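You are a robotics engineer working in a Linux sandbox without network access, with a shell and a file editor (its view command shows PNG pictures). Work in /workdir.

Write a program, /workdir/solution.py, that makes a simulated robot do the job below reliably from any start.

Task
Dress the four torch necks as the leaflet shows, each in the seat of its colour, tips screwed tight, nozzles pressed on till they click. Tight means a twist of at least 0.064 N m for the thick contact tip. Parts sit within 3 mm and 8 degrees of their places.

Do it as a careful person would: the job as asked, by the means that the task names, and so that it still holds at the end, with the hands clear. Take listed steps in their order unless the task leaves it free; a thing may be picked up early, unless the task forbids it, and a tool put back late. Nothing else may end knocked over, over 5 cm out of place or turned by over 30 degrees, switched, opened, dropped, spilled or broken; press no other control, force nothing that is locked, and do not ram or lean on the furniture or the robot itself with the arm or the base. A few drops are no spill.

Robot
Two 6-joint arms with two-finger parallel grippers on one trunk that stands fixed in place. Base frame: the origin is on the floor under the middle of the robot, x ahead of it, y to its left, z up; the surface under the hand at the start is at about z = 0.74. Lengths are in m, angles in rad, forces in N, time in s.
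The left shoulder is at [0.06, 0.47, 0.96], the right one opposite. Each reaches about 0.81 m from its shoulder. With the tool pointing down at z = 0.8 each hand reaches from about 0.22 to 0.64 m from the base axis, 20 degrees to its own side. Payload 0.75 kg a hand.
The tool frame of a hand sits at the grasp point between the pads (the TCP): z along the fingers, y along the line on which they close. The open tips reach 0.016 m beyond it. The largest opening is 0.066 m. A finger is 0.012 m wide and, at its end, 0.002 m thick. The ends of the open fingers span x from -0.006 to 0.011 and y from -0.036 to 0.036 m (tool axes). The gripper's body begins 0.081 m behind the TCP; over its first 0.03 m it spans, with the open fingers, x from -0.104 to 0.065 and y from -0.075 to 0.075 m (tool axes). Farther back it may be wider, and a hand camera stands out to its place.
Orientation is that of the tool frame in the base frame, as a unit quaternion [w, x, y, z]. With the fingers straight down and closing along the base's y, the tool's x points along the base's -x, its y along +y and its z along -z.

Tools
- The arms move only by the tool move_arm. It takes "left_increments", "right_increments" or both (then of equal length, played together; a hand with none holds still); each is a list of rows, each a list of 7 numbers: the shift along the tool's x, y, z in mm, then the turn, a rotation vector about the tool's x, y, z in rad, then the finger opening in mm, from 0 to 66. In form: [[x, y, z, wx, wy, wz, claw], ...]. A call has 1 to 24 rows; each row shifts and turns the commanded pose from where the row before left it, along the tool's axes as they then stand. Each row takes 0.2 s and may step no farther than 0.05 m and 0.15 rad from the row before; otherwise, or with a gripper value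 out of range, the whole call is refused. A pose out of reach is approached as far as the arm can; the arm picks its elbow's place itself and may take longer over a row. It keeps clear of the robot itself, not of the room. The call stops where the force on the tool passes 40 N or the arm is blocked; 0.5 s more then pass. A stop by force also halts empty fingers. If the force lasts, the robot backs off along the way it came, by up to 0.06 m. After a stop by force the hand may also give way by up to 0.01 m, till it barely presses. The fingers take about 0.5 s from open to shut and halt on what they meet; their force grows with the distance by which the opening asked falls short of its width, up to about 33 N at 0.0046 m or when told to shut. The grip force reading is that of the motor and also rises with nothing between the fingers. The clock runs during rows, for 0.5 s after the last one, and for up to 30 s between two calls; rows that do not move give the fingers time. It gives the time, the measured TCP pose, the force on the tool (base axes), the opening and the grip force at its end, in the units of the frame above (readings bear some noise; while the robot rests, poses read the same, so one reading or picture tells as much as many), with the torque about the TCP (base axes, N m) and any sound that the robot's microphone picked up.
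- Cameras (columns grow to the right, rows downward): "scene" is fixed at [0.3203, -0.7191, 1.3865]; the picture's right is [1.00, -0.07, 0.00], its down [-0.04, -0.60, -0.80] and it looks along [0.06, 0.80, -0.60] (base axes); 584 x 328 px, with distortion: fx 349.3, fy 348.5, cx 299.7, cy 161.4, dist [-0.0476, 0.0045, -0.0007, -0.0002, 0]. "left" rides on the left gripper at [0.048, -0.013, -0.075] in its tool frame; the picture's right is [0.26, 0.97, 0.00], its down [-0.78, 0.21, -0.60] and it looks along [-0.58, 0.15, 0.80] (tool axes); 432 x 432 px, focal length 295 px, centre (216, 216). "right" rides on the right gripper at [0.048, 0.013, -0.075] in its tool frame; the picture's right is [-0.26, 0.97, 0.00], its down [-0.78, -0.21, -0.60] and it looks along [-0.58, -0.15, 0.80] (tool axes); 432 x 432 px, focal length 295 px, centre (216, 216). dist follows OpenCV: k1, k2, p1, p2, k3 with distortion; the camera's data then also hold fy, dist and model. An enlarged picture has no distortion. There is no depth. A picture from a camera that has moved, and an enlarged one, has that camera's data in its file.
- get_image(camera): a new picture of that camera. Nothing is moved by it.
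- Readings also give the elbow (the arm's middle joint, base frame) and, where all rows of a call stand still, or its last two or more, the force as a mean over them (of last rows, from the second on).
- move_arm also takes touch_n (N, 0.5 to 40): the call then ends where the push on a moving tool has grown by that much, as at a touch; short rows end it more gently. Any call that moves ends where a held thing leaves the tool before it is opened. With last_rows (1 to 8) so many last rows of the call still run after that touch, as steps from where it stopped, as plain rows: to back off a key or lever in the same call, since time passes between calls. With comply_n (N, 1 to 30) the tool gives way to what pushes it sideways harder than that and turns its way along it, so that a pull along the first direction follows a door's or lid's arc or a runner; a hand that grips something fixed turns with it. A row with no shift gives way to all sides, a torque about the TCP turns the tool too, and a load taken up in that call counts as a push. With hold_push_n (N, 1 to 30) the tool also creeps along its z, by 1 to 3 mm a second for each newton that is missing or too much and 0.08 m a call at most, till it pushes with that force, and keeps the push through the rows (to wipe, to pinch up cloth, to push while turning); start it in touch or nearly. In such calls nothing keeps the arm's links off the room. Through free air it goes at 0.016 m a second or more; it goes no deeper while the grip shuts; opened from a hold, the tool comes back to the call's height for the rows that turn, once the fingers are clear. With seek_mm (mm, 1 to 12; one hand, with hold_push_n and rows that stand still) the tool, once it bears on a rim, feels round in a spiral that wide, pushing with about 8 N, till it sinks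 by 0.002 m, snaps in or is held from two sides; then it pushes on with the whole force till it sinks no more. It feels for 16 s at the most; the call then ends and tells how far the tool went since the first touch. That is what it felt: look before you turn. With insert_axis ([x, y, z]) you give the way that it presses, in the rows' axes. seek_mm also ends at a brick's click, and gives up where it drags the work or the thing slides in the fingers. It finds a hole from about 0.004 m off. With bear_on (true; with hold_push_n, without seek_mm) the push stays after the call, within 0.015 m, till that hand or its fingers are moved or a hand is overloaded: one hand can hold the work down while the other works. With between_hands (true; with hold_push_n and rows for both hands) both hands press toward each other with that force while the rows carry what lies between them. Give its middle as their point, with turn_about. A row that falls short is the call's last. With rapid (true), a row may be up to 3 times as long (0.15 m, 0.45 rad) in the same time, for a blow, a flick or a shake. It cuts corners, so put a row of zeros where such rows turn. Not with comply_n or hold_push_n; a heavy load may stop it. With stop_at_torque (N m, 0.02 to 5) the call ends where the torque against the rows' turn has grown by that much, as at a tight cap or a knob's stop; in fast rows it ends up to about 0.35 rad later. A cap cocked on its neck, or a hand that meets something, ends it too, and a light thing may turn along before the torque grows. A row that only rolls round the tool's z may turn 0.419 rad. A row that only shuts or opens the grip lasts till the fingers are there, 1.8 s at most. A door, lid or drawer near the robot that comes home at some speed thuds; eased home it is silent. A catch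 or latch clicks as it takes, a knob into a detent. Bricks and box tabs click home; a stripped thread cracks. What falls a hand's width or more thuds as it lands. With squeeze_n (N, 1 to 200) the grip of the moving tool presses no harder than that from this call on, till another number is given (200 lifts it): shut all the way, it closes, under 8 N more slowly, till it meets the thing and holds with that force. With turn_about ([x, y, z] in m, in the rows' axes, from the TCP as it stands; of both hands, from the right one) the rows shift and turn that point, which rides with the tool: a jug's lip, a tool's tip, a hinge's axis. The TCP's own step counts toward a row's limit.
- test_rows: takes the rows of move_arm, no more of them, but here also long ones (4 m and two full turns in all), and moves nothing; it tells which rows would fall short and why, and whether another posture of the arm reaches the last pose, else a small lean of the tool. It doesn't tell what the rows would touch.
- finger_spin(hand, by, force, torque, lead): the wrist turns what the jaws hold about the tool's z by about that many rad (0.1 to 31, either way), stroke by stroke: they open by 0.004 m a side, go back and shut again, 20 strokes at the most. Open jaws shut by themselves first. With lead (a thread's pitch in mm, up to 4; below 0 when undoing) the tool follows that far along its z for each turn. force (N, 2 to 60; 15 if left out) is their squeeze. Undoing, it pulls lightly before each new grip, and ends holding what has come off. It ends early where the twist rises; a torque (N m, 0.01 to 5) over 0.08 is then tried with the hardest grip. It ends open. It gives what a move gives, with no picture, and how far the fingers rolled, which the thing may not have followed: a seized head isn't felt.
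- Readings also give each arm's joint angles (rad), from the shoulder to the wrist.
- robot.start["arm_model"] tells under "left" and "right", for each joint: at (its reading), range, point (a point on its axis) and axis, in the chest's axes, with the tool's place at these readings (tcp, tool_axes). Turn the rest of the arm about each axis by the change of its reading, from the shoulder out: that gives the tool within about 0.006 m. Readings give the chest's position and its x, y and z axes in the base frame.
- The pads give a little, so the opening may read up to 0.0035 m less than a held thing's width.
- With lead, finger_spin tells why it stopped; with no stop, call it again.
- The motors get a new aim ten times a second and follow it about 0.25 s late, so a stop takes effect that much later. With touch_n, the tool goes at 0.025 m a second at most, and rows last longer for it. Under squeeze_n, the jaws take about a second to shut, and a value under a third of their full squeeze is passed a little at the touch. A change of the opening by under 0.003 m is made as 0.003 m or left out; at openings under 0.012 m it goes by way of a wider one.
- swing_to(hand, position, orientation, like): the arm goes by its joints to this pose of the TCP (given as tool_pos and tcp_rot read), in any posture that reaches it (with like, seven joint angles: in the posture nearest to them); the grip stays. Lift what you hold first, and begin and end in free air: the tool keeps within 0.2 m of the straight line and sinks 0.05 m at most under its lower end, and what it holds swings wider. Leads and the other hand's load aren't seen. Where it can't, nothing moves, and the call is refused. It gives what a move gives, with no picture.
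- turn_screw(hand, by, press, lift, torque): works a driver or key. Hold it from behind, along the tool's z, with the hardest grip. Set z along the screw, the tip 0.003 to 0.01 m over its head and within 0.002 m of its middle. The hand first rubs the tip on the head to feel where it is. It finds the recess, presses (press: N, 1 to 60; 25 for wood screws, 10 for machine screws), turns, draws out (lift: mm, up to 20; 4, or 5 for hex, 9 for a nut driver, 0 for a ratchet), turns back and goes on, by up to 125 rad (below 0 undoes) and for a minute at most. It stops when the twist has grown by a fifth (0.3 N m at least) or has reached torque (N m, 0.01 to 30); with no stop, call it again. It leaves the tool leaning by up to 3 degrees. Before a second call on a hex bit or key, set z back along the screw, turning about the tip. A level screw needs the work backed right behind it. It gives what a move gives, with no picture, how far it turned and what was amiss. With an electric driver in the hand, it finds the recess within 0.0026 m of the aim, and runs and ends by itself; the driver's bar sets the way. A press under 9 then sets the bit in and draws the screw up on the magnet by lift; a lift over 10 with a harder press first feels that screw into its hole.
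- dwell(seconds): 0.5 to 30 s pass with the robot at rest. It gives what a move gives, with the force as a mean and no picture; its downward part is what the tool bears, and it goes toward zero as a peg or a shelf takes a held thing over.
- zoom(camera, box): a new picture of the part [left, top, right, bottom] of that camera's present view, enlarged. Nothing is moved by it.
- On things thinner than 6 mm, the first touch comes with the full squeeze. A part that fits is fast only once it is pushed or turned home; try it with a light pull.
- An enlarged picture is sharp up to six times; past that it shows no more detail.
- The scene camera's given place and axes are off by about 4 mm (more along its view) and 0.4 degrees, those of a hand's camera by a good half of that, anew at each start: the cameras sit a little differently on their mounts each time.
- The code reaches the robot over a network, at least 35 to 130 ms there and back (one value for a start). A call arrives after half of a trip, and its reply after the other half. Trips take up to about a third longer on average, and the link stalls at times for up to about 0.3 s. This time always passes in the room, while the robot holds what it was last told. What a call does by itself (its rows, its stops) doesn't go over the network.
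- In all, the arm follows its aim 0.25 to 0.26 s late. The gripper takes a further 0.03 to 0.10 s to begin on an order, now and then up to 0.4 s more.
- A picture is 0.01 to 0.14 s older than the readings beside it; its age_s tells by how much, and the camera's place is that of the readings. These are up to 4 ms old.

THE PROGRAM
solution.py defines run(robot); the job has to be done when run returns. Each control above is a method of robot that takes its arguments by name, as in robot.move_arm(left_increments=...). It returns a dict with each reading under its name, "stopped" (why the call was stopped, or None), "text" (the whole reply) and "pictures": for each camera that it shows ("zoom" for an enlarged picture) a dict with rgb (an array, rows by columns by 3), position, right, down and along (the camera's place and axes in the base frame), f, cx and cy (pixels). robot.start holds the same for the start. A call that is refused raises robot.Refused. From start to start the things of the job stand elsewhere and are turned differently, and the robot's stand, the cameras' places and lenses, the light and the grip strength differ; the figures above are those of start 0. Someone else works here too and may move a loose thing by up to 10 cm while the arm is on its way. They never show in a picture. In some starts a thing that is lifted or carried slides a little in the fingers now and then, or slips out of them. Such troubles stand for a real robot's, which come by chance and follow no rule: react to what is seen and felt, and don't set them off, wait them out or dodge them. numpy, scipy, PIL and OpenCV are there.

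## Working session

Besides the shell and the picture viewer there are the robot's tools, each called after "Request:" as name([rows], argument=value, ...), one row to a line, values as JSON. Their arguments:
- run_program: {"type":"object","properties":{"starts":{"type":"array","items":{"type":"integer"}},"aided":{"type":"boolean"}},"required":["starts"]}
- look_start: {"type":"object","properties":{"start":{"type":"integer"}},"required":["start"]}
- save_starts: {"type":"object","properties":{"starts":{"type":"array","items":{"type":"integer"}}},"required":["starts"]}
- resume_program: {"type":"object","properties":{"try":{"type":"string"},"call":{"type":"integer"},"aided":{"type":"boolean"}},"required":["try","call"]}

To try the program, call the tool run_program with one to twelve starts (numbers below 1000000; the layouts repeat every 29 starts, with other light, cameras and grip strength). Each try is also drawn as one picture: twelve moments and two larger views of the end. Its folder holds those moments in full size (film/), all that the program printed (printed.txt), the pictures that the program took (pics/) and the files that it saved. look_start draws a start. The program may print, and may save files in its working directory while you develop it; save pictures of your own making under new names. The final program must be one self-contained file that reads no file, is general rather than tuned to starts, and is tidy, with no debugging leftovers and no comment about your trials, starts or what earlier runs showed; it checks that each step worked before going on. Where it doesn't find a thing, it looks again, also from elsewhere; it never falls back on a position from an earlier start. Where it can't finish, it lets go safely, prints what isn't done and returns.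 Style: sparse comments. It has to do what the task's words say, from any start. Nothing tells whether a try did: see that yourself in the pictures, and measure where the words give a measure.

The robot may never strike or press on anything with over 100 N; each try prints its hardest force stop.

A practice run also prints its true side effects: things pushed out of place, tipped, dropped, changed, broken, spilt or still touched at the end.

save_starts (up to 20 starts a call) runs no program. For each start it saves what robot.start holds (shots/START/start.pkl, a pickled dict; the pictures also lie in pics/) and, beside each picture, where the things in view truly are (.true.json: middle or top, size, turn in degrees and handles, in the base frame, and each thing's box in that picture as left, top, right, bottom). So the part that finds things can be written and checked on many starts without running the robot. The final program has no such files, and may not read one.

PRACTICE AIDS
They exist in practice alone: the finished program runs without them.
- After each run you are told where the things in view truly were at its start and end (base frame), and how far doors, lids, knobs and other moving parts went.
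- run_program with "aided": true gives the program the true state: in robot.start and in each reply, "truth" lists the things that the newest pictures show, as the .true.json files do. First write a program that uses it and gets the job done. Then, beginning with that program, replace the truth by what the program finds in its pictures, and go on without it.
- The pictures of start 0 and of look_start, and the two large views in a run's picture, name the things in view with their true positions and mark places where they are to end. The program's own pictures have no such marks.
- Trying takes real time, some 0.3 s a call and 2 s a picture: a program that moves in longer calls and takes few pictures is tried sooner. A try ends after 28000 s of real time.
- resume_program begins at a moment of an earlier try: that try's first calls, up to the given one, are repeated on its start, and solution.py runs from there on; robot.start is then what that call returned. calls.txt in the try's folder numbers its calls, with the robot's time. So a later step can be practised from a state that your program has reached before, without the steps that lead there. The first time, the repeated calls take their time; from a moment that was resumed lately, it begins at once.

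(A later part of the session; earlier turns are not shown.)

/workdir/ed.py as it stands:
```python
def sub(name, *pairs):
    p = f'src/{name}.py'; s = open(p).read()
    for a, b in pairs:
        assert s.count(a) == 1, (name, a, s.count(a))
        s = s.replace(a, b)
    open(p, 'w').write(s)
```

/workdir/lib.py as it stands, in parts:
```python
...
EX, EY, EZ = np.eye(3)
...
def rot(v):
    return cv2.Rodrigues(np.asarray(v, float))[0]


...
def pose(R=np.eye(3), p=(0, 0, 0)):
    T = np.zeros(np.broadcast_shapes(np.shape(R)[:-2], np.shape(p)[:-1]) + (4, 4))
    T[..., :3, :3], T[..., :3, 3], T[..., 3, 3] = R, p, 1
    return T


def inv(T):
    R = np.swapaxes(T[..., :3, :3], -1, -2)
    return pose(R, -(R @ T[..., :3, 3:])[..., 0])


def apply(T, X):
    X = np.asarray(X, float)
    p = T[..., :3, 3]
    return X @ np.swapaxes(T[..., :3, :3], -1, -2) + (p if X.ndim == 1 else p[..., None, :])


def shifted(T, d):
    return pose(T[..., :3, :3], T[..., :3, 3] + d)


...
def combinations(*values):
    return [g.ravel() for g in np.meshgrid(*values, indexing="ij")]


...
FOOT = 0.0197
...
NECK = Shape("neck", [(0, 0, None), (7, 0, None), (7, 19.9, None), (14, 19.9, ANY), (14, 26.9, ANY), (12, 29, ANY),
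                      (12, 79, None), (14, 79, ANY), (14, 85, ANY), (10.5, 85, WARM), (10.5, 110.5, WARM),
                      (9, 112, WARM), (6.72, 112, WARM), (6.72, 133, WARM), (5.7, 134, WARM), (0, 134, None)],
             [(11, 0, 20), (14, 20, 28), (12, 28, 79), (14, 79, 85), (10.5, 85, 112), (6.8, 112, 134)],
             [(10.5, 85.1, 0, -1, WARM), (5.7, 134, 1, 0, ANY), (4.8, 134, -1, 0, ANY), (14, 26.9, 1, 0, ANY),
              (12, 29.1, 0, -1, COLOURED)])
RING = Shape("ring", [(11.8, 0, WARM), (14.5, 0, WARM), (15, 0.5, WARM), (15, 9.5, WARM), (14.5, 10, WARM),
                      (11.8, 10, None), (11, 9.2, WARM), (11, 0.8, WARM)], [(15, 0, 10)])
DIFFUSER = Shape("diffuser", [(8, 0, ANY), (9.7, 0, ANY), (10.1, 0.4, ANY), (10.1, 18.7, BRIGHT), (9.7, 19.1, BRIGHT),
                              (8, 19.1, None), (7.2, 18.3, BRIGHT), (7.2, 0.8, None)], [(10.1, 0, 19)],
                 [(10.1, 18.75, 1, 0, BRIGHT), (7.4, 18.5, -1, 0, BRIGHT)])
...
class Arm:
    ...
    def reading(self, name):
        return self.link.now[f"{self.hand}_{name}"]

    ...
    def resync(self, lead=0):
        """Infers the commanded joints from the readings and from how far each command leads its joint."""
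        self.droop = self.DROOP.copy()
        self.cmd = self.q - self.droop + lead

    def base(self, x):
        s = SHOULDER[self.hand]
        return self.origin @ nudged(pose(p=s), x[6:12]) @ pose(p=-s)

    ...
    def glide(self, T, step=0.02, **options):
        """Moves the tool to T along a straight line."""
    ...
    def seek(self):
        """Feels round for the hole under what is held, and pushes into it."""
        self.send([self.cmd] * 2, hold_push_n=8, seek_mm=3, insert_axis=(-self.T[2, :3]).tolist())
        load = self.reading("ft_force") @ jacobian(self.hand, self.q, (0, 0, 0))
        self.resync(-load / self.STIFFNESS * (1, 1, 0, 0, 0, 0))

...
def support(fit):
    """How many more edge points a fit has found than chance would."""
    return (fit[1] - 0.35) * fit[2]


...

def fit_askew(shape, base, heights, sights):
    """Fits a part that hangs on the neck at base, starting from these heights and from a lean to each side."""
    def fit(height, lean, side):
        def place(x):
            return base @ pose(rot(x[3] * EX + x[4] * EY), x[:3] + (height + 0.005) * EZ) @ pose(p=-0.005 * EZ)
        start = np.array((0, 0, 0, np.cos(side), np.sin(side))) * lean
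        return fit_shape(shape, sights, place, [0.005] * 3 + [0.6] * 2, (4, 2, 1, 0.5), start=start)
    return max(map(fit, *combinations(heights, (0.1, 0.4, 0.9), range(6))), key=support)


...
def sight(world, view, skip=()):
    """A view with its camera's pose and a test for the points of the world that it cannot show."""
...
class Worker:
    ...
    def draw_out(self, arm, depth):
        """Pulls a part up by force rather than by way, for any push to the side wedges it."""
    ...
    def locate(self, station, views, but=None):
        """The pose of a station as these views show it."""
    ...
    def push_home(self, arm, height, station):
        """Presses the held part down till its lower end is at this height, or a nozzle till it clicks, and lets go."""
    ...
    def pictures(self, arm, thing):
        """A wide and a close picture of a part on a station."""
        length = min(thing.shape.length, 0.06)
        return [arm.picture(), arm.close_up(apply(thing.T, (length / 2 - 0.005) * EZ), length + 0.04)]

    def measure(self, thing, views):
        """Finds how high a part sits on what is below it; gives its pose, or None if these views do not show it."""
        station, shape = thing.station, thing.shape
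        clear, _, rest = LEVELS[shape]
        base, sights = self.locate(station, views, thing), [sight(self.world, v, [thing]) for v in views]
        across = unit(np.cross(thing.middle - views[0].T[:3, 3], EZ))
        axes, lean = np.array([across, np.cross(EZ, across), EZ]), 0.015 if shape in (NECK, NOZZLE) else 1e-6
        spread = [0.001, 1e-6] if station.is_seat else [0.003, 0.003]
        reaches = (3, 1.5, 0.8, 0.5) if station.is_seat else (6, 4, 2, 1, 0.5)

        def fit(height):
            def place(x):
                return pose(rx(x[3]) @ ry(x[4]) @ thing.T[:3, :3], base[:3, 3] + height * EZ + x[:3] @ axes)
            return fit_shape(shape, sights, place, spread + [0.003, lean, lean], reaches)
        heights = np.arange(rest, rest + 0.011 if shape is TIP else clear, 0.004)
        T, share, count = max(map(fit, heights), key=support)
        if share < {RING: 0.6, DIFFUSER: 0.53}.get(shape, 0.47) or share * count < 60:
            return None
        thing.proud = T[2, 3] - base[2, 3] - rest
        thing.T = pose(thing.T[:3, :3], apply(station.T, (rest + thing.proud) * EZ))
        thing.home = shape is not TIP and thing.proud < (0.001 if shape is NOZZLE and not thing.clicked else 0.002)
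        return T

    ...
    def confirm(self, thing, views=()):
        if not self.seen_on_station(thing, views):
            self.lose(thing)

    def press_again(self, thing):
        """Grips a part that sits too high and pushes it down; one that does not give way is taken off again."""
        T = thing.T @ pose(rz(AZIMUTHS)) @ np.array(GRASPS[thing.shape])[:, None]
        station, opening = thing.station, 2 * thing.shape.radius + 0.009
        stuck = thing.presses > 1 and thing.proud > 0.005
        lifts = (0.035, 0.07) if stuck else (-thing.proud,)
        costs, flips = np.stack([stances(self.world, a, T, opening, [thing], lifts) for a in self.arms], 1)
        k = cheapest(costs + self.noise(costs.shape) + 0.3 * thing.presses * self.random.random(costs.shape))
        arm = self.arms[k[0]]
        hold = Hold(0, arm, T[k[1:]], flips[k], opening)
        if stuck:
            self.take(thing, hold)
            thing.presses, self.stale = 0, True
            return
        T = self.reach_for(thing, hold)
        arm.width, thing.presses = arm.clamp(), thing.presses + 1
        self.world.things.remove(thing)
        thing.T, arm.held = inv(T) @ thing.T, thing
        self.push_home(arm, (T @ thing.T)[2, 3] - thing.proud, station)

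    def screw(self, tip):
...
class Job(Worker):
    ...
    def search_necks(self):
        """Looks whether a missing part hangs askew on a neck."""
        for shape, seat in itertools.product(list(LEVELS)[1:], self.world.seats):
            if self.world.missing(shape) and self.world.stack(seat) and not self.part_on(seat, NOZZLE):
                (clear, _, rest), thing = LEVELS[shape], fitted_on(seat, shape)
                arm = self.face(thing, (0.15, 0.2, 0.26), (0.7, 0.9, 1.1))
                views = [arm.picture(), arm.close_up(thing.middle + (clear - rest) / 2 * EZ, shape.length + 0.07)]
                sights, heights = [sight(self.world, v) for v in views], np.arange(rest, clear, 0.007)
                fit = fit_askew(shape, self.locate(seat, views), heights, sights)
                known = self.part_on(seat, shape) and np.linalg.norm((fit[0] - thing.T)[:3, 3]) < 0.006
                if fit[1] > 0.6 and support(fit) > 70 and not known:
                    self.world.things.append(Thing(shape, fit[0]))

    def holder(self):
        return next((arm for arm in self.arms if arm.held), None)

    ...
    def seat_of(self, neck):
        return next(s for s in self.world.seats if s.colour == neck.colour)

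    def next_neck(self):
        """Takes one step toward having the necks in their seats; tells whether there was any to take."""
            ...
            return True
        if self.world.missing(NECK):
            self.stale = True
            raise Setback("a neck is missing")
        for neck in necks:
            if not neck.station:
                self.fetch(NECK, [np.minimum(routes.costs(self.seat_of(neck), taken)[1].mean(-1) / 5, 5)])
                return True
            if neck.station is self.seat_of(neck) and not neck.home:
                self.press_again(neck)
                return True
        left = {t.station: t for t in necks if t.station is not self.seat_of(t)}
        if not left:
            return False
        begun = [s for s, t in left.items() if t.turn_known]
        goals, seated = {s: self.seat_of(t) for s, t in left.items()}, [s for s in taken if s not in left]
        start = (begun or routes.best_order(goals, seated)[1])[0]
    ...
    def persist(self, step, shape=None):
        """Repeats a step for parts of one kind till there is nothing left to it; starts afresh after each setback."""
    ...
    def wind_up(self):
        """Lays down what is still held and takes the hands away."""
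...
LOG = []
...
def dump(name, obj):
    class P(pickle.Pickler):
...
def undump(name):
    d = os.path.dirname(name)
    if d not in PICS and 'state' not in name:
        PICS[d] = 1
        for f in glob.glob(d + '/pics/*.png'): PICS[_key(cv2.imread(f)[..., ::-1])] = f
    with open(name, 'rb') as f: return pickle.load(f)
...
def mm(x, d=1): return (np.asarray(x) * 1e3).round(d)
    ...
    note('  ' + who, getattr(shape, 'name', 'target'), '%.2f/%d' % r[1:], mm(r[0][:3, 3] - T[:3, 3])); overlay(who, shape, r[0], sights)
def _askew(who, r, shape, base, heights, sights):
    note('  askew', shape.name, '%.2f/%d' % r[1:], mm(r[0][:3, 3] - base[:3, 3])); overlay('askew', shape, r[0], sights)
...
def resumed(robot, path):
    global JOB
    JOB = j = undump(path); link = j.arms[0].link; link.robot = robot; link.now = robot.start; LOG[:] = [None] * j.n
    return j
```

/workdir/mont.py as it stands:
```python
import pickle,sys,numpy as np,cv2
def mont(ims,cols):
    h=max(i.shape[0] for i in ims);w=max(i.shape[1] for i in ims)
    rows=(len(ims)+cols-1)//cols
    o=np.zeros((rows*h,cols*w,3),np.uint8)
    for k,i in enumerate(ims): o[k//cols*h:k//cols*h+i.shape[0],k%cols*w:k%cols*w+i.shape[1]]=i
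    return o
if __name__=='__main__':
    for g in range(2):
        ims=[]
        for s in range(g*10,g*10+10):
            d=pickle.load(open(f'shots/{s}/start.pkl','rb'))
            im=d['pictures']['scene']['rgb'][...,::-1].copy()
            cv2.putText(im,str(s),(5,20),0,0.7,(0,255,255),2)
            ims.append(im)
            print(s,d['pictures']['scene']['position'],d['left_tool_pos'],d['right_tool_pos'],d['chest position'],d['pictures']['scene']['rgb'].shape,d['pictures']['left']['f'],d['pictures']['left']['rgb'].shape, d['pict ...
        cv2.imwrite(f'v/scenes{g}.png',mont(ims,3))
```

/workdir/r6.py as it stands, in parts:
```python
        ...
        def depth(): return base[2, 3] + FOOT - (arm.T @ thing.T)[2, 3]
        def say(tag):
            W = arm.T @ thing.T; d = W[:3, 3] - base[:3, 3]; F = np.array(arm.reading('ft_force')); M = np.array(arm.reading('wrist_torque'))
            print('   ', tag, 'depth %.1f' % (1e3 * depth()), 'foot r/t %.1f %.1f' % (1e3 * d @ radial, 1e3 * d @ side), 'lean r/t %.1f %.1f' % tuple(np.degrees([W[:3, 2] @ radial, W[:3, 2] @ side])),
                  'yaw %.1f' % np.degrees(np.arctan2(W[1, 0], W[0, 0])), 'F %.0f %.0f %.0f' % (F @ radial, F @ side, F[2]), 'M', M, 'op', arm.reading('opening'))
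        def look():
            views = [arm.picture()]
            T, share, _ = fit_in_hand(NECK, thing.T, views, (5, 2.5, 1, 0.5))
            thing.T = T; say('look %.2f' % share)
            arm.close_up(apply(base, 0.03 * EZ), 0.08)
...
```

Request:
resume_program(try="058_start73", call=329)

```text
start 73: the program ran to its end; ended at 591 s after 5 calls; force stops 0; side effects: tn neck3 is still touched; picture: runs/063_start73/film.png
truly, at the start (base frame, m): white torch neck middle [0.5, 0.265, 0.811], turned -70.0 degrees; insulator ring middle [0.45, -0.104, 0.745], turned 147.0 degrees; gas diffuser middle [0.296, -0.065, 0.749], turned 113.0 degrees; blue torch neck middle [0.36, 0.265, 0.811], turned -125.0 degrees; insulator ring middle [0.614, 0.127, 0.745], turned 76.0 degrees; gas diffuser middle [0.595, -0.08, 0.749], turned 9.0 degrees; red torch neck middle [0.57, 0.265, 0.811], turned -30.0 degrees; insulator ring middle [0.422, -0.156, 0.745], turned -88.0 degrees; gas diffuser middle [0.61, -0.277, 0.749], turned 108.0 degrees; green torch neck middle [0.43, 0.265, 0.811], turned -90.0 degrees; insulator ring middle [0.558, -0.241, 0.745], turned -135.0 degrees; gas diffuser middle [0.629, -0.135, 0.749], turned -80.0 degrees; thick contact tip middle [0.337, -0.034, 0.746], turned -102.0 degrees; wide gas nozzle middle [0.295, -0.13, 0.754], turned -46.0 degrees; thick contact tip middle [0.363, -0.156, 0.746], turned -128.0 degrees; wide gas nozzle middle [0.319, -0.221, 0.754], turned -1.0 degrees
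truly, at the end (base frame, m): white torch neck middle [0.525, 0.128, 0.819], turned -90.0 degrees; insulator ring middle [0.45, -0.104, 0.745], turned 147.0 degrees; gas diffuser middle [0.296, -0.065, 0.749], turned 113.0 degrees; blue torch neck middle [0.36, 0.265, 0.811], turned -125.0 degrees; insulator ring middle [0.31, 0.129, 0.745], turned 76.0 degrees; gas diffuser middle [0.329, -0.092, 0.749], turned 6.0 degrees; red torch neck middle [0.57, 0.265, 0.811], turned -30.0 degrees; insulator ring middle [0.422, -0.156, 0.745], turned -88.0 degrees; gas diffuser middle [0.61, -0.277, 0.749], turned 108.0 degrees; green torch neck middle [0.525, -0.088, 0.819], turned 92.0 degrees; insulator ring middle [0.558, -0.241, 0.745], turned -135.0 degrees; gas diffuser middle [0.629, -0.135, 0.749], turned -80.0 degrees; thick contact tip middle [0.337, -0.034, 0.746], turned -102.0 degrees; wide gas nozzle middle [0.295, -0.13, 0.754], turned -46.0 degrees; thick contact tip middle [0.363, -0.156, 0.746], turned -128.0 degrees; wide gas nozzle middle [0.319, -0.221, 0.754], turned -1.0 degrees
    start depth 6.1 foot r/t 6.4 -0.0 lean r/t -2.3 -0.3 yaw -2.4 F 2 1 1 M [ 0.15  0.2  -0.15] op 0.0231
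tool [   0.3 -108.6  818.4] q [-50  61  51  -4  15   8]
    look 0.82 depth 8.7 foot r/t -0.6 0.0 lean r/t 3.9 -0.0 yaw -2.3 F 2 1 1 M [ 0.15  0.2  -0.15] op 0.0231
    seek depth 19.1 foot r/t -1.1 0.3 lean r/t 1.8 -0.0 yaw -2.1 F -2 -0 2 M [0.12 0.14 0.03] op 0.0231
    look 0.76 depth 18.9 foot r/t -0.4 0.4 lean r/t 0.9 -0.1 yaw -2.1 F -2 -0 2 M [0.12 0.14 0.03] op 0.0231
cpu 3 calls 333
```

```bash
cd /workdir && cat > r6b.py <<'E'
STATE = '/workdir/runs/059_start73/state0328.pkl'
PLAN = '''
point = thing.T[:3, 3]
T = shifted(arm.T, (base[2, 3] - apply(arm.T, point)[2]) * EZ)
for f in (0, 3, 7):
    arm.glide(T, 0.008, force=-f * EZ, point=point); say('push %d' % f)
arm.glide(arm.T, force=0 * EZ); say('unload')
look()
for k in range(3):
    if depth() > 0.016: break
    arm.seek(); say('seek')
'''
E
./mk r6.py r6b.py
```

```text
(no output)
```

Request:
resume_program(try="058_start73", call=329)

```text
start 73: the program ran to its end; ended at 599 s after 11 calls; force stops 0; side effects: tn neck3 is still touched; picture: runs/064_start73/film.png
truly, at the start (base frame, m): white torch neck middle [0.5, 0.265, 0.811], turned -70.0 degrees; insulator ring middle [0.45, -0.104, 0.745], turned 147.0 degrees; gas diffuser middle [0.296, -0.065, 0.749], turned 113.0 degrees; blue torch neck middle [0.36, 0.265, 0.811], turned -125.0 degrees; insulator ring middle [0.614, 0.127, 0.745], turned 76.0 degrees; gas diffuser middle [0.595, -0.08, 0.749], turned 9.0 degrees; red torch neck middle [0.57, 0.265, 0.811], turned -30.0 degrees; insulator ring middle [0.422, -0.156, 0.745], turned -88.0 degrees; gas diffuser middle [0.61, -0.277, 0.749], turned 108.0 degrees; green torch neck middle [0.43, 0.265, 0.811], turned -90.0 degrees; insulator ring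 middle [0.558, -0.241, 0.745], turned -135.0 degrees; gas diffuser middle [0.629, -0.135, 0.749], turned -80.0 degrees; thick contact tip middle [0.337, -0.034, 0.746], turned -102.0 degrees; wide gas nozzle middle [0.295, -0.13, 0.754], turned -46.0 degrees; thick contact tip middle [0.363, -0.156, 0.746], turned -128.0 degrees; wide gas nozzle middle [0.319, -0.221, 0.754], turned -1.0 degrees
truly, at the end (base frame, m): white torch neck middle [0.525, 0.128, 0.819], turned -90.0 degrees; insulator ring middle [0.45, -0.104, 0.745], turned 147.0 degrees; gas diffuser middle [0.296, -0.065, 0.749], turned 113.0 degrees; blue torch neck middle [0.36, 0.265, 0.811], turned -125.0 degrees; insulator ring middle [0.31, 0.129, 0.745], turned 76.0 degrees; gas diffuser middle [0.329, -0.092, 0.749], turned 6.0 degrees; red torch neck middle [0.57, 0.265, 0.811], turned -30.0 degrees; insulator ring middle [0.422, -0.156, 0.745], turned -88.0 degrees; gas diffuser middle [0.61, -0.277, 0.749], turned 108.0 degrees; green torch neck middle [0.525, -0.088, 0.819], turned 91.0 degrees; insulator ring middle [0.558, -0.241, 0.745], turned -135.0 degrees; gas diffuser middle [0.629, -0.135, 0.749], turned -80.0 degrees; thick contact tip middle [0.337, -0.034, 0.746], turned -102.0 degrees; wide gas nozzle middle [0.295, -0.13, 0.754], turned -46.0 degrees; thick contact tip middle [0.363, -0.156, 0.746], turned -128.0 degrees; wide gas nozzle middle [0.319, -0.221, 0.754], turned -1.0 degrees
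    start depth 6.1 foot r/t 6.4 -0.0 lean r/t -2.3 -0.3 yaw -2.4 F 2 1 1 M [ 0.15  0.2  -0.15] op 0.0231
tool [   0.3 -108.6  818.4] q [-50  61  51  -4  15   8]
    look 0.81 depth 8.7 foot r/t -0.7 0.1 lean r/t 4.0 -0.1 yaw -2.3 F 2 1 1 M [ 0.15  0.2  -0.15] op 0.0231
    push 0 depth 9.6 foot r/t 2.6 0.6 lean r/t 3.3 -0.2 yaw -2.3 F -8 1 6 M [ 0.16  0.25 -0.21] op 0.0231
    push 3 depth 9.8 foot r/t 3.2 0.4 lean r/t 3.0 0.1 yaw -2.4 F -7 -1 11 M [-0.1  -0.09 -0.01] op 0.0231
    push 7 depth 10.0 foot r/t 3.3 0.5 lean r/t 2.9 0.1 yaw -2.3 F -2 -0 14 M [ 0.09  0.14 -0.12] op 0.0231
    unload depth 10.1 foot r/t 3.0 0.6 lean r/t 3.0 -0.2 yaw -2.1 F -3 0 1 M [-0.12  0.05 -0.26] op 0.0231
    look 0.80 depth 9.5 foot r/t -1.0 0.4 lean r/t 7.8 0.1 yaw -1.8 F -3 0 1 M [-0.12  0.05 -0.26] op 0.0231
    seek depth 19.3 foot r/t -2.8 0.3 lean r/t 6.3 0.1 yaw -0.5 F 3 -2 2 M [0.2  0.12 0.  ] op 0.0231
    look 0.77 depth 18.8 foot r/t -0.2 0.4 lean r/t 1.3 0.0 yaw -0.7 F 3 -2 2 M [0.2  0.12 0.  ] op 0.0231
cpu 3 calls 339
```

```bash
cd /workdir && sed -i "s#059_start73/state0328#059_start71/state0408#" r6b.py && ./mk r6.py r6b.py
```

```text
(no output)
```

Request:
resume_program(try="058_start71", call=419)

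```text
start 71: the program ran to its end; ended at 788 s after 11 calls; force stops 0; side effects: tn neck3 is still touched; picture: runs/065_start71/film.png
truly, at the start (base frame, m): white torch neck middle [0.5, 0.265, 0.811], turned -70.0 degrees; insulator ring middle [0.366, 0.383, 0.745], turned 33.0 degrees; gas diffuser middle [0.611, 0.003, 0.749], turned -115.0 degrees; blue torch neck middle [0.36, 0.265, 0.811], turned -125.0 degrees; insulator ring middle [0.41, 0.19, 0.745], turned -10.0 degrees; gas diffuser middle [0.296, 0.074, 0.749], turned -64.0 degrees; red torch neck middle [0.57, 0.265, 0.811], turned -30.0 degrees; insulator ring middle [0.62, 0.082, 0.745], turned -18.0 degrees; gas diffuser middle [0.534, -0.216, 0.749], turned -92.0 degrees; green torch neck middle [0.43, 0.265, 0.811], turned -90.0 degrees; insulator ring middle [0.352, -0.037, 0.745], turned -80.0 degrees; gas diffuser middle [0.605, -0.232, 0.749], turned 86.0 degrees; thick contact tip middle [0.3, -0.01, 0.746], turned -63.0 degrees; wide gas nozzle middle [0.442, -0.134, 0.754], turned 165.0 degrees; thick contact tip middle [0.361, -0.155, 0.746], turned 164.0 degrees; wide gas nozzle middle [0.462, 0.0, 0.754], turned -170.0 degrees
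truly, at the end (base frame, m): white torch neck middle [0.525, 0.128, 0.819], turned -90.0 degrees; insulator ring middle [0.366, 0.383, 0.745], turned 33.0 degrees; gas diffuser middle [0.309, -0.092, 0.749], turned -124.0 degrees; blue torch neck middle [0.36, 0.265, 0.811], turned -125.0 degrees; insulator ring middle [0.41, 0.19, 0.745], turned -10.0 degrees; gas diffuser middle [0.296, 0.074, 0.749], turned -64.0 degrees; red torch neck middle [0.57, 0.265, 0.811], turned -30.0 degrees; insulator ring middle [0.349, 0.089, 0.745], turned -18.0 degrees; gas diffuser middle [0.534, -0.216, 0.749], turned -92.0 degrees; green torch neck middle [0.525, -0.088, 0.819], turned 89.0 degrees; insulator ring middle [0.352, -0.037, 0.745], turned -80.0 degrees; gas diffuser middle [0.605, -0.232, 0.749], turned 86.0 degrees; thick contact tip middle [0.3, -0.01, 0.746], turned -63.0 degrees; wide gas nozzle middle [0.466, 0.386, 0.754], turned -150.0 degrees; thick contact tip middle [0.319, 0.142, 0.746], turned 17.0 degrees; wide gas nozzle middle [0.428, -0.3, 0.754], turned 71.0 degrees
    start depth 9.9 foot r/t 18.5 5.3 lean r/t -15.2 -3.4 yaw 14.1 F 1 -1 1 M [ 0.   -0.12  0.32] op 0.0231
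tool [   1.7 -107.9  811.8] q [-53  64  54 -78 -11  69]
    look 0.83 depth 8.3 foot r/t -1.8 1.0 lean r/t 10.1 1.9 yaw 13.5 F 1 -1 1 M [ 0.   -0.12  0.32] op 0.0231
    push 0 depth 8.5 foot r/t 2.2 1.4 lean r/t 9.0 1.4 yaw 13.1 F -10 1 11 M [0.21 0.06 0.03] op 0.0231
    push 3 depth 8.6 foot r/t 1.8 1.9 lean r/t 9.2 1.1 yaw 13.3 F -5 1 11 M [-0.1  -0.29  0.19] op 0.0231
    push 7 depth 8.8 foot r/t 2.3 2.0 lean r/t 8.9 1.2 yaw 13.1 F -4 0 13 M [ 0.15 -0.21  0.31] op 0.0231
    unload depth 8.9 foot r/t 2.3 1.8 lean r/t 9.2 1.0 yaw 13.1 F -2 1 2 M [-0.14 -0.17  0.08] op 0.0231
    look 0.79 depth 7.7 foot r/t -2.4 0.8 lean r/t 14.5 2.0 yaw 13.7 F -2 1 2 M [-0.14 -0.17  0.08] op 0.0231
    seek depth 19.6 foot r/t -6.2 -0.6 lean r/t 11.0 1.9 yaw 12.4 F -2 0 1 M [0.2  0.11 0.06] op 0.0231
    look 0.80 depth 19.8 foot r/t 0.7 0.5 lean r/t -0.1 0.1 yaw 11.9 F -2 0 1 M [0.2  0.11 0.06] op 0.0231
cpu 5 calls 419
```

```bash
cd /workdir && python - <<'E'
from ed import sub
sub('skills',
("""        arm.seek()
        if 0.0035 < depth() < 0.006:
            self.draw_out(arm, depth())
        return depth() > 0.006
""", """        arm.seek()
        self.unjam(arm, mouth[2] - FOOT)
        if 0.0035 < depth() < 0.006:
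            self.draw_out(arm, depth())
        return depth() > 0.006

    def unjam(self, arm, height):
        \"\"\"Frees a neck that jams on its way down to this height by feeling round; pushing would only tip it.\"\"\"
        for _ in range(3):
            if 0.004 < (arm.T @ arm.held.T)[2, 3] - height < FOOT - 0.0035:
                arm.seek()
"""),
("""                arm.glide(arm.T, force=0 * EZ)
        thing.clicked""", """                arm.glide(arm.T, force=0 * EZ)
        if thing.shape is NECK:
            self.unjam(arm, height)
        thing.clicked"""),
("""        if share < {RING: 0.6, DIFFUSER: 0.53}.get(shape, 0.47) or share * count < 60:
            return None
""", """        if shape is NECK and station.is_seat and share < 0.6:
            P, *found = fit_askew(NECK, base, (0.008,), (0.1, 0.2, 0.3), sights)
            if found[0] > 0.65 and found[1] > 200 and np.linalg.norm((P - base)[:2, 3]) < 0.006:
                thing.T, thing.proud, thing.home = P, P[2, 3] - base[2, 3], False
                return P
        if share < {RING: 0.6, DIFFUSER: 0.53}.get(shape, 0.47) or share * count < 60:
            return None
"""),
("""        thing.T, arm.held = inv(T) @ thing.T, thing
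        self.push_home(arm, (T @ thing.T)[2, 3] - thing.proud, station)
""", """        P, thing.T, arm.held = thing.T, inv(T) @ thing.T, thing
        if P[2, 2] < 0.999:
            upright = pose(rot(np.cross(P[:3, 2], EZ)) @ P[:3, :3], apply(station.T, thing.proud * EZ))
            arm.glide(upright @ inv(thing.T), force=0 * EZ)
        self.push_home(arm, P[2, 3] - thing.proud, station)
"""))
sub('parts',
('''def fit_askew(shape, base, heights, sights):
    """Fits a part that hangs on the neck at base, starting from these heights and from a lean to each side."""''',
'''def fit_askew(shape, base, heights, leans, sights):
    """Fits a part that is caught askew on the station at base, starting from these heights and leans to each side."""'''),
("combinations(heights, (0.1, 0.4, 0.9), range(6))", "combinations(heights, leans, range(6))"))
sub('job',
("self.locate(seat, views), heights, sights)", "self.locate(seat, views), heights, (0.1, 0.4, 0.9), sights)"),
("if neck.station is self.seat_of(neck) and not neck.home:", "if neck.station.is_seat and not neck.home:"))
sub('dev', ("def _askew(who, r, shape, base, heights, sights):", "def _askew(who, r, shape, base, heights, leans, sights):"))
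E
cat > r7.py <<'E'

def run(robot):
    try:
        job = resumed(robot, STATE); arm = job.holder(); thing = arm.held; arm.resync()
        seat = job.seat_of(thing); arm.held = None; arm.claw = 1e3 * arm.reading('opening')
        thing.T, thing.station = seat.T, seat; job.world.things.append(thing)
        views = job.pictures(arm, thing)
        dump('askew.pkl', (job, thing, views))
        t = time.process_time()
        job.confirm(thing, views)
        print('seen', thing.home, mm(thing.proud), 'lean', np.degrees(thing.T[:2, 2]), mm(thing.T[:3, 3] - seat.T[:3, 3]), time.process_time() - t)
        def step():
            if thing in job.world.things and thing.home: return False
            return job.next_neck()
        job.persist(step, NECK)
        print('end', thing.home, mm(thing.proud))
        job.wind_up()
    except Exception: traceback.print_exc(file=sys.stdout)
    print('cpu %.0f' % time.process_time(), 'calls', len(LOG))
E
echo "STATE = '/workdir/runs/059_start71/state0408.pkl'" > r6b.py; ./mk r7.py r6b.py
```

```text
(no output)
```

Request:
resume_program(try="058_start71", call=425)

```text
start 71: the program ran to its end; ended at 795 s after 10 calls; force stops 0; side effects: none; picture: runs/066_start71/film.png
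truly, at the start (base frame, m): white torch neck middle [0.5, 0.265, 0.811], turned -70.0 degrees; insulator ring middle [0.366, 0.383, 0.745], turned 33.0 degrees; gas diffuser middle [0.611, 0.003, 0.749], turned -115.0 degrees; blue torch neck middle [0.36, 0.265, 0.811], turned -125.0 degrees; insulator ring middle [0.41, 0.19, 0.745], turned -10.0 degrees; gas diffuser middle [0.296, 0.074, 0.749], turned -64.0 degrees; red torch neck middle [0.57, 0.265, 0.811], turned -30.0 degrees; insulator ring middle [0.62, 0.082, 0.745], turned -18.0 degrees; gas diffuser middle [0.534, -0.216, 0.749], turned -92.0 degrees; green torch neck middle [0.43, 0.265, 0.811], turned -90.0 degrees; insulator ring middle [0.352, -0.037, 0.745], turned -80.0 degrees; gas diffuser middle [0.605, -0.232, 0.749], turned 86.0 degrees; thick contact tip middle [0.3, -0.01, 0.746], turned -63.0 degrees; wide gas nozzle middle [0.442, -0.134, 0.754], turned 165.0 degrees; thick contact tip middle [0.361, -0.155, 0.746], turned 164.0 degrees; wide gas nozzle middle [0.462, 0.0, 0.754], turned -170.0 degrees
truly, at the end (base frame, m): white torch neck middle [0.525, 0.128, 0.819], turned -90.0 degrees; insulator ring middle [0.366, 0.383, 0.745], turned 33.0 degrees; blue torch neck middle [0.36, 0.265, 0.811], turned -125.0 degrees; insulator ring middle [0.41, 0.19, 0.745], turned -10.0 degrees; gas diffuser middle [0.296, 0.074, 0.749], turned -64.0 degrees; red torch neck middle [0.57, 0.265, 0.811], turned -30.0 degrees; gas diffuser middle [0.534, -0.216, 0.749], turned -92.0 degrees; green torch neck middle [0.535, -0.097, 0.831], turned 89.0 degrees; gas diffuser middle [0.605, -0.232, 0.749], turned 86.0 degrees; thick contact tip middle [0.3, -0.01, 0.746], turned -63.0 degrees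; wide gas nozzle middle [0.466, 0.386, 0.754], turned -150.0 degrees; thick contact tip middle [0.475, 0.099, 0.746], turned 60.0 degrees; blue hose plug middle [0.295, 0.49, 0.747], turned -180.0 degrees; yellow hose plug middle [0.34, 0.49, 0.747], turned -180.0 degrees; red hose plug middle [0.385, 0.49, 0.747], turned -180.0 degrees; black signal plug middle [0.43, 0.491, 0.747], turned 178.0 degrees
Traceback (most recent call last):
  File "solution.py", line 2697, in run
    job.confirm(thing, views)
    ~~~~~~~~~~~^^^^^^^^^^^^^^
  File "solution.py", line 2116, in confirm
    self.lose(thing)
    ~~~~~~~~~^^^^^^^
  File "solution.py", line 1817, in lose
    raise Setback(f"the {thing} is not where it was seen")
<run_path>.Setback: the green neck is not where it was seen
cpu 7 calls 418
```

```bash
cd /workdir && cat runs/066_start71/notes.txt; ls runs/066_start71 | head -40; python - <<'E'
import cv2,glob,numpy as np
fs=sorted(glob.glob('/workdir/runs/066_start71/f*askew.jpg'))
print(fs)
if fs: cv2.imwrite('/workdir/v/a.jpg', np.vstack([cv2.imread(f) for f in fs[:3]]))
E
```

```text
#410 775   locate target 0.66/176 [-0.5  0.6  0. ]
#410 775   askew neck 0.44/789 [ 4.3 -2.9  6.7]
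#410 775   UNSEEN green neck 0.31/676 proud 0.72 home False
#415 790   locate target 0.70/176 [-0.4 -0.4  0.4]
#415 790   askew neck 0.40/855 [2.2 2.3 7.1]
#415 790   UNSEEN green neck 0.35/731 proud 0.72 home False
#418 794   locate target 0.67/144 [ 0.  -0.   1.1]
#418 794   askew neck 0.49/836 [-1.6  1.7  6.5]
#418 794   UNSEEN green neck 0.42/823 proud 0.72 home False
#418 794 !! SETBACK the green neck is not where it was seen < lose confirm run <module> _run_code
askew.pkl
calls.txt
f0410_askew.jpg
f0410_askew.pkl
f0410_confirm.jpg
f0410_confirm.pkl
f0410_locate.jpg
f0410_locate.pkl
f0415_askew.jpg
f0415_askew.pkl
f0415_confirm.jpg
f0415_confirm.pkl
f0415_locate.jpg
f0415_locate.pkl
f0418_askew.jpg
f0418_askew.pkl
f0418_confirm.jpg
f0418_confirm.pkl
f0418_locate.jpg
f0418_locate.pkl
film
film.png
moves.txt
notes.txt
pics
printed.txt
solution.py
['/workdir/runs/066_start71/f0410_askew.jpg', '/workdir/runs/066_start71/f0415_askew.jpg', '/workdir/runs/066_start71/f0418_askew.jpg']
```

View /workdir/v/a.jpg

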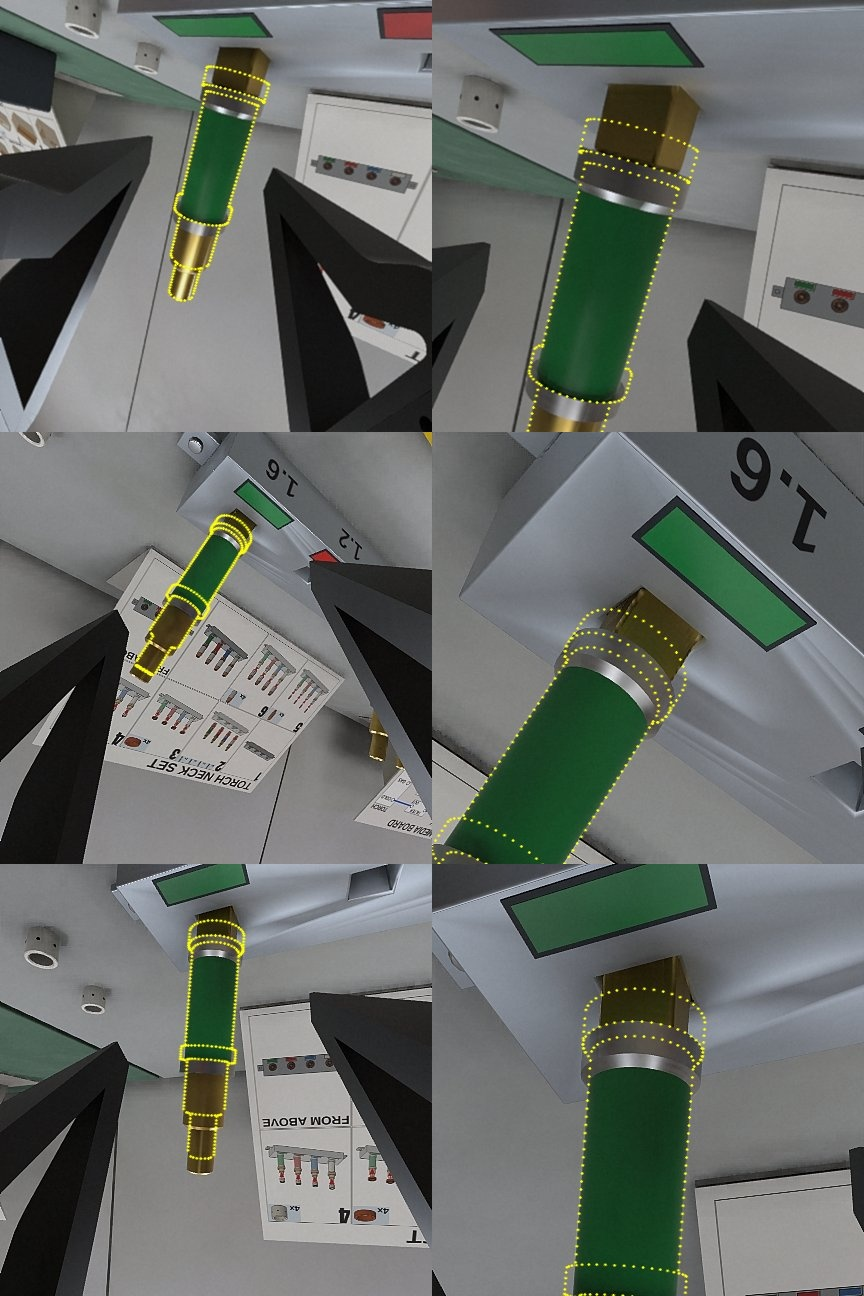

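```bash
cd /workdir && cat off.py; cat > t92.py <<'E'
exec(open('off.py').read())
import glob,time
for f in sorted(glob.glob('runs/066_start71/f*askew.pkl')):
    shape, T, views, world = undump(f)
    neck = [t for t in world.things if t.colour == 'green'][0]; base = neck.station.T
    sights = [sight(world, v, [neck]) for v in views]
    for heights, leans in (((0.004, 0.008, 0.012, 0.016), (0.1, 0.2, 0.3)), ((0.004, 0.008, 0.012, 0.016), (0.1, 0.25)), ((0.006, 0.012), (0.1, 0.25)), (np.arange(0, FOOT, 0.004), (0.1, 0.4, 0.9)), (np.arange(0, FOOT, 0.004), (0.15,))):
        t = time.process_time()
        P, share, count = fit_askew(NECK, base, heights, leans, sights)
        print(f[-15:], len(heights), leans, '%.2f/%d' % (share, count), mm(P[:3, 3] - base[:3, 3]), np.degrees(P[:2, 2]).round(1), 'mid', mm(apply(P, 0.067 * EZ) - apply(base, 0.067 * EZ)), '%.1f s' % (time.process_time() - t))
E
python t92.py
```

```text
import numpy as np,cv2,pickle,sys
exec(open('/workdir/lib.py').read())
from mont import mont
def facing(v,X,half,hz,res):
    """rectify onto the vertical plane through X that faces the camera"""
    d=X-v.T[:3,3]; U=unit(np.cross(d,EZ))
    us=np.arange(-half,half,res); zs=np.arange(hz[1],hz[0],-res)
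    P=X*(1,1,0)+us[None,:,None]*U+zs[:,None,None]*EZ
    im=np.clip(v.sample(v.rgb,v.project(P),cv2.BORDER_CONSTANT),0,255).astype('u1')[...,::-1].copy()
    for t in np.arange(-np.floor(half/.002),half/.002)*.002:
        k=int(round((t+half)/res)); big=round(t*1000)%10==0; cv2.line(im,(k,0),(k,12 if big else 6),(0,255,255))
        if big: cv2.putText(im,'%d'%round(t*1000),(k-8,24),0,0.35,(0,255,255))
    for t in np.arange(np.ceil(hz[0]/.002),hz[1]/.002)*.002:
        k=int(round((hz[1]-t)/res)); big=round(t*1000)%10==0; cv2.line(im,(0,k),(12 if big else 6,k),(0,255,255))
        if big: cv2.putText(im,'%d'%round(t*1000),(13,k+3),0,0.35,(0,255,255))
    return im
def img(v,s=1): return draw(v,np.zeros((0,10)),s)
def flat(v,X,yaw,hu,hv,res):
    U=rz(yaw)[:,0]; V=rz(yaw)[:,1]
    us=np.arange(-hu,hu,res); vs=np.arange(hv,-hv,-res)
    P=X+us[None,:,None]*U+vs[:,None,None]*V
    im=np.clip(v.sample(v.rgb,v.project(P),cv2.BORDER_CONSTANT),0,255).astype('u1')[...,::-1].copy()
    for t in np.arange(-np.floor(hu/.001),hu/.001)*.001:
        k=int(round((t+hu)/res)); big=round(t*1000)%5==0; cv2.line(im,(k,0),(k,12 if big else 6),(0,255,255))
        if big: cv2.putText(im,'%d'%round(t*1000),(k-8,24),0,0.35,(0,255,255))
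    for t in np.arange(-np.floor(hv/.001),hv/.001)*.001:
        k=int(round((hv-t)/res)); big=round(t*1000)%5==0; cv2.line(im,(0,k),(12 if big else 6,k),(0,255,255))
        if big: cv2.putText(im,'%d'%round(t*1000),(13,k+3),0,0.35,(0,255,255))
    return im
f0410_askew.pkl 4 (0.1, 0.2, 0.3) 0.92/656 [ 0.3  0.  13.6] [ 8.8 -8.1] mid [10.6 -9.5 12.1] 5.6 s
f0410_askew.pkl 4 (0.1, 0.25) 0.92/656 [ 0.3  0.  13.6] [ 8.8 -8.1] mid [10.6 -9.5 12.1] 3.8 s
f0410_askew.pkl 2 (0.1, 0.25) 0.92/656 [ 0.3  0.  13.6] [ 8.8 -8.1] mid [10.6 -9.5 12.1] 2.0 s
f0410_askew.pkl 5 (0.1, 0.4, 0.9) 0.92/656 [ 0.3  0.  13.6] [ 8.8 -8.1] mid [10.6 -9.5 12.1] 7.2 s
f0410_askew.pkl 5 (0.15,) 0.90/656 [ 0.4 -0.1 13.6] [ 8.8 -8.1] mid [10.7 -9.5 12.1] 2.4 s
f0415_askew.pkl 4 (0.1, 0.2, 0.3) 0.93/747 [-0.4  0.3 13.6] [ 9.2 -8.2] mid [10.3 -9.3 12.1] 5.6 s
f0415_askew.pkl 4 (0.1, 0.25) 0.93/748 [-0.4  0.3 13.6] [ 9.2 -8.2] mid [10.3 -9.3 12.1] 3.6 s
f0415_askew.pkl 2 (0.1, 0.25) 0.93/748 [-0.4  0.3 13.6] [ 9.2 -8.2] mid [10.3 -9.3 12.1] 1.8 s
f0415_askew.pkl 5 (0.1, 0.4, 0.9) 0.27/558 [-1.8 -3.  26.2] [-39.2  25.9] mid [-47.6  27.3  -2.4] 6.5 s
f0415_askew.pkl 5 (0.15,) 0.40/823 [ 2.4 -0.8 13.3] [ 5.  -5.2] mid [ 8.3 -6.9 12.8] 2.3 s
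f0418_askew.pkl 4 (0.1, 0.2, 0.3) 0.97/768 [ 0.3  0.4 14.2] [ 9.2 -8.3] mid [11.  -9.3 12.6] 5.7 s
f0418_askew.pkl 4 (0.1, 0.25) 0.96/768 [ 0.3  0.4 14.2] [ 9.2 -8.3] mid [11.  -9.3 12.6] 3.7 s
f0418_askew.pkl 2 (0.1, 0.25) 0.96/769 [ 0.3  0.4 14.1] [ 9.2 -8.3] mid [11.1 -9.3 12.5] 1.8 s
f0418_askew.pkl 5 (0.1, 0.4, 0.9) 0.96/768 [ 0.3  0.4 14.2] [ 9.2 -8.3] mid [11.  -9.3 12.6] 6.7 s
f0418_askew.pkl 5 (0.15,) 0.96/768 [ 0.3  0.4 14.2] [ 9.2 -8.3] mid [11.  -9.3 12.6] 2.3 s
```

```bash
cd /workdir && python - <<'E'
from ed import sub
sub('skills',
("""            P, *found = fit_askew(NECK, base, (0.008,), (0.1, 0.2, 0.3), sights)
            if found[0] > 0.65 and found[1] > 200 and np.linalg.norm((P - base)[:2, 3]) < 0.006:
                thing.T, thing.proud, thing.home = P, P[2, 3] - base[2, 3], False
                return P
""", """            jammed = fit_askew(NECK, base, heights, (0.1, 0.2, 0.3), sights)
            x, y, z = (jammed[0] - base)[:3, 3]
            if jammed[1] > 0.65 and support(jammed) > 70 and np.hypot(x, y) < 0.006 and z > 0.003:
                thing.T, thing.proud, thing.home = jammed[0], z, False
                return thing.T
"""))
E
./mk r7.py r6b.py
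```

```text
(no output)
```

Request:
resume_program(try="058_start71", call=425)

```text
start 71: the program ran to its end; ended at 820 s after 26 calls; force stops 0; side effects: none; picture: runs/067_start71/film.png
truly, at the start (base frame, m): white torch neck middle [0.5, 0.265, 0.811], turned -70.0 degrees; insulator ring middle [0.366, 0.383, 0.745], turned 33.0 degrees; gas diffuser middle [0.611, 0.003, 0.749], turned -115.0 degrees; blue torch neck middle [0.36, 0.265, 0.811], turned -125.0 degrees; insulator ring middle [0.41, 0.19, 0.745], turned -10.0 degrees; gas diffuser middle [0.296, 0.074, 0.749], turned -64.0 degrees; red torch neck middle [0.57, 0.265, 0.811], turned -30.0 degrees; insulator ring middle [0.62, 0.082, 0.745], turned -18.0 degrees; gas diffuser middle [0.534, -0.216, 0.749], turned -92.0 degrees; green torch neck middle [0.43, 0.265, 0.811], turned -90.0 degrees; insulator ring middle [0.352, -0.037, 0.745], turned -80.0 degrees; gas diffuser middle [0.605, -0.232, 0.749], turned 86.0 degrees; thick contact tip middle [0.3, -0.01, 0.746], turned -63.0 degrees; wide gas nozzle middle [0.442, -0.134, 0.754], turned 165.0 degrees; thick contact tip middle [0.361, -0.155, 0.746], turned 164.0 degrees; wide gas nozzle middle [0.462, 0.0, 0.754], turned -170.0 degrees
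truly, at the end (base frame, m): white torch neck middle [0.525, 0.128, 0.819], turned -90.0 degrees; insulator ring middle [0.366, 0.383, 0.745], turned 33.0 degrees; gas diffuser middle [0.309, -0.092, 0.749], turned -124.0 degrees; blue torch neck middle [0.36, 0.265, 0.811], turned -125.0 degrees; insulator ring middle [0.41, 0.19, 0.745], turned -10.0 degrees; gas diffuser middle [0.296, 0.074, 0.749], turned -64.0 degrees; red torch neck middle [0.57, 0.265, 0.811], turned -30.0 degrees; gas diffuser middle [0.534, -0.216, 0.749], turned -92.0 degrees; green torch neck middle [0.525, -0.088, 0.819], turned 90.0 degrees; gas diffuser middle [0.605, -0.232, 0.749], turned 86.0 degrees; thick contact tip middle [0.3, -0.01, 0.746], turned -63.0 degrees; wide gas nozzle middle [0.466, 0.386, 0.754], turned -150.0 degrees; wide gas nozzle middle [0.428, -0.3, 0.754], turned 71.0 degrees; thick contact tip middle [0.475, 0.099, 0.746], turned 60.0 degrees; wide gas nozzle middle [0.369, -0.236, 0.754], turned -51.0 degrees; yellow roll box middle [0.335, -0.44, 0.755], turned -82.0 degrees
seen False 13.5 lean [ 8.7685 -8.0929] [ 0.4  0.  13.6] 6.360220171
end True 0.2
cpu 8 calls 434
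```

```bash
cd /workdir && cut -c1-190 runs/067_start71/notes.txt; cut -c1-200 runs/067_start71/moves.txt | tail -22
```

```text
#410 775   locate target 0.64/176 [-0.5  0.6  0. ]
#410 775   askew neck 0.91/656 [ 0.9 -0.6 13.5]
#410 775   confirm green neck 0.89/656 proud 13.54 home False
#410 775 PRESS green neck the green seat
#414 793   refit neck 0.84/551 [-0.6  1.   0.8]
#428 811   letgo [   0. -108.  752.] err [ 0.1 -0.1  2.9] op 0.0235 clicks 0
#432 814   locate target 0.53/116 [0.2 0.5 0.2]
#432 814   confirm green neck 0.91/946 proud 0.22 home True
#432 814 RECOVER
#411 787.3 l n24 p [ -76.8  316.6 1055.2] q [-13.2  -7.8 106.5 -14.4  53.1  11.2] F [4.1, -1.5, 0.9] M [-0.07, -0.08, 0.0] op 0.0422 0.1  
#412 789.1 l n6 p [-249.2  452.6 1055.4] q [  1.4 -28.2 117.9  -1.4  89.    1.3] F [2.8, 0.6, 1.6] M [-0.04, -0.06, -0.06] op 0.0422 0.2  
#413 793.2 r n17 p [   3.9 -134.9  873.1] q [33.6 40.4 67.9 11.5 54.4  0.6] F [-0.3, 1.5, 1.9] M [-0.06, 0.06, -0.01] op 0.0575 0.0  
#415 794.8 r n2 p [   2.6 -136.3  868.1] q [33.5 40.8 67.8 11.3 54.9  0.8] F [-3.5, -2.2, 0.9] M [-0.09, 0.06, -0.01] op 0.0456 0.1 {'squeeze_n': 200} 
#416 796.2 r n4 p [   8.6 -122.8  848.7] q [34.5 44.2 65.8 10.8 52.2  2.1] F [-4.7, -3.6, 0.5] M [0.02, 0.13, 0.04] op 0.0456 0.1  
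#417 797.2 r n2 p [   7.7 -123.5  848.4] q [34.5 44.1 65.9 10.8 52.4  2.1] F [6.6, 5.0, -1.8] M [0.06, -0.03, 0.05] op 0.0456 0.0  
#418 798.2 r n2 p [   8.2 -122.7  850.9] q [34.5 44.1 65.5 10.8 52.8  2.2] F [-0.6, 0.0, -3.5] M [0.01, -0.09, 0.05] op 0.0456 0.1  
#419 799.6 r n3 p [  10.6 -115.3  839.5] q [34.9 46.  64.3 11.3 51.4  1.8] F [-5.8, -4.3, 1.3] M [0.0, 0.1, -0.06] op 0.0456 0.0  
#420 800.6 r n2 p [  11.7 -118.7  837.6] q [34.6 45.9 64.9 11.4 51.   1.8] F [4.6, 3.3, 0.4] M [-0.1, 0.06, 0.0] op 0.0456 0.1  
#421 801.6 r n2 p [  11.2 -117.8  837.9] q [34.6 46.  64.7 11.6 51.2  1.7] F [-3.0, -2.5, -0.6] M [-0.1, 0.06, 0.01] op 0.0456 0.0  
#422 804.4 r n2 p [  11.8 -116.7  840.4] q [34.7 46.  64.2 11.4 51.6  1.4] F [2.5, 1.4, -0.2] M [-0.21, 0.04, -0.01] op 0.0238 9.8 {'squeeze_n': 12} 
#423 805.5 r n2 p [  11.9 -116.7  840.5] q [34.7 46.  64.1 11.4 51.6  1.4] F [-4.7, -3.6, 0.3] M [-0.1, -0.17, -0.02] op 0.0238 32.4 {'squeeze_n': 200} 
#424 806.7 r n3 p [   0.4 -108.2  837.4] q [40.2 44.1 68.5 -6.2 46.6 13.8] F [9.7, 7.1, -1.5] M [0.03, -0.06, 0.07] op 0.0235 32.0  
#425 808.1 r n4 p [   0.6 -108.   828.8] q [40.1 44.8 69.1 -6.2 45.1 13.4] F [1.1, 0.9, 4.9] M [-0.21, 0.15, -0.04] op 0.0235 32.4  
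#426 809.1 r n2 p [   0.6 -108.   828.8] q [40.1 44.8 69.1 -6.2 45.1 13.4] F [-2.4, -2.6, 4.0] M [-0.11, -0.04, 0.02] op 0.0235 31.7  
#427 810.1 r n2 p [   0.8 -108.   828.9] q [40.1 44.9 68.7 -6.2 45.6 13.3] F [-0.1, -1.3, 8.8] M [-0.18, 0.05, -0.03] op 0.0235 32.1  
#428 811.1 r n2 p [   0.6 -107.9  828.7] q [40.2 45.  68.7 -6.4 45.7 13.5] F [0.9, 1.5, -0.2] M [0.14, -0.2, 0.0] op 0.0235 32.1  
#429 812.3 r n2 p [   0.6 -108.5  828.4] q [40.2 44.9 68.8 -6.5 45.6 13.6] F [4.8, 3.5, -0.8] M [-0.07, 0.06, -0.01] op 0.0415 0.0 {'squeeze_n': 200} 
#430 814.0 r n5 p [ -16.2 -118.3  870.2] q [40.6 37.7 73.6 -6.7 48.1 13.9] F [6.2, 5.1, -1.5] M [0.05, -0.06, -0.01] op 0.0415 0.1  
#433 816.3 r n5 p [ -34.5 -128.3  912. ] q [41.1 30.7 77.5 -6.6 51.1 13.7] F [5.2, 4.8, -1.2] M [0.04, -0.12, -0.03] op 0.0415 0.1  
#434 819.9 r n15 p [-248.2 -488.9 1052.7] q [ -0.6 -27.9 118.1   0.6  88.7  -0.8] F [3.6, 0.5, 1.8] M [-0.02, -0.07, -0.07] op 0.0415 0.1  
```

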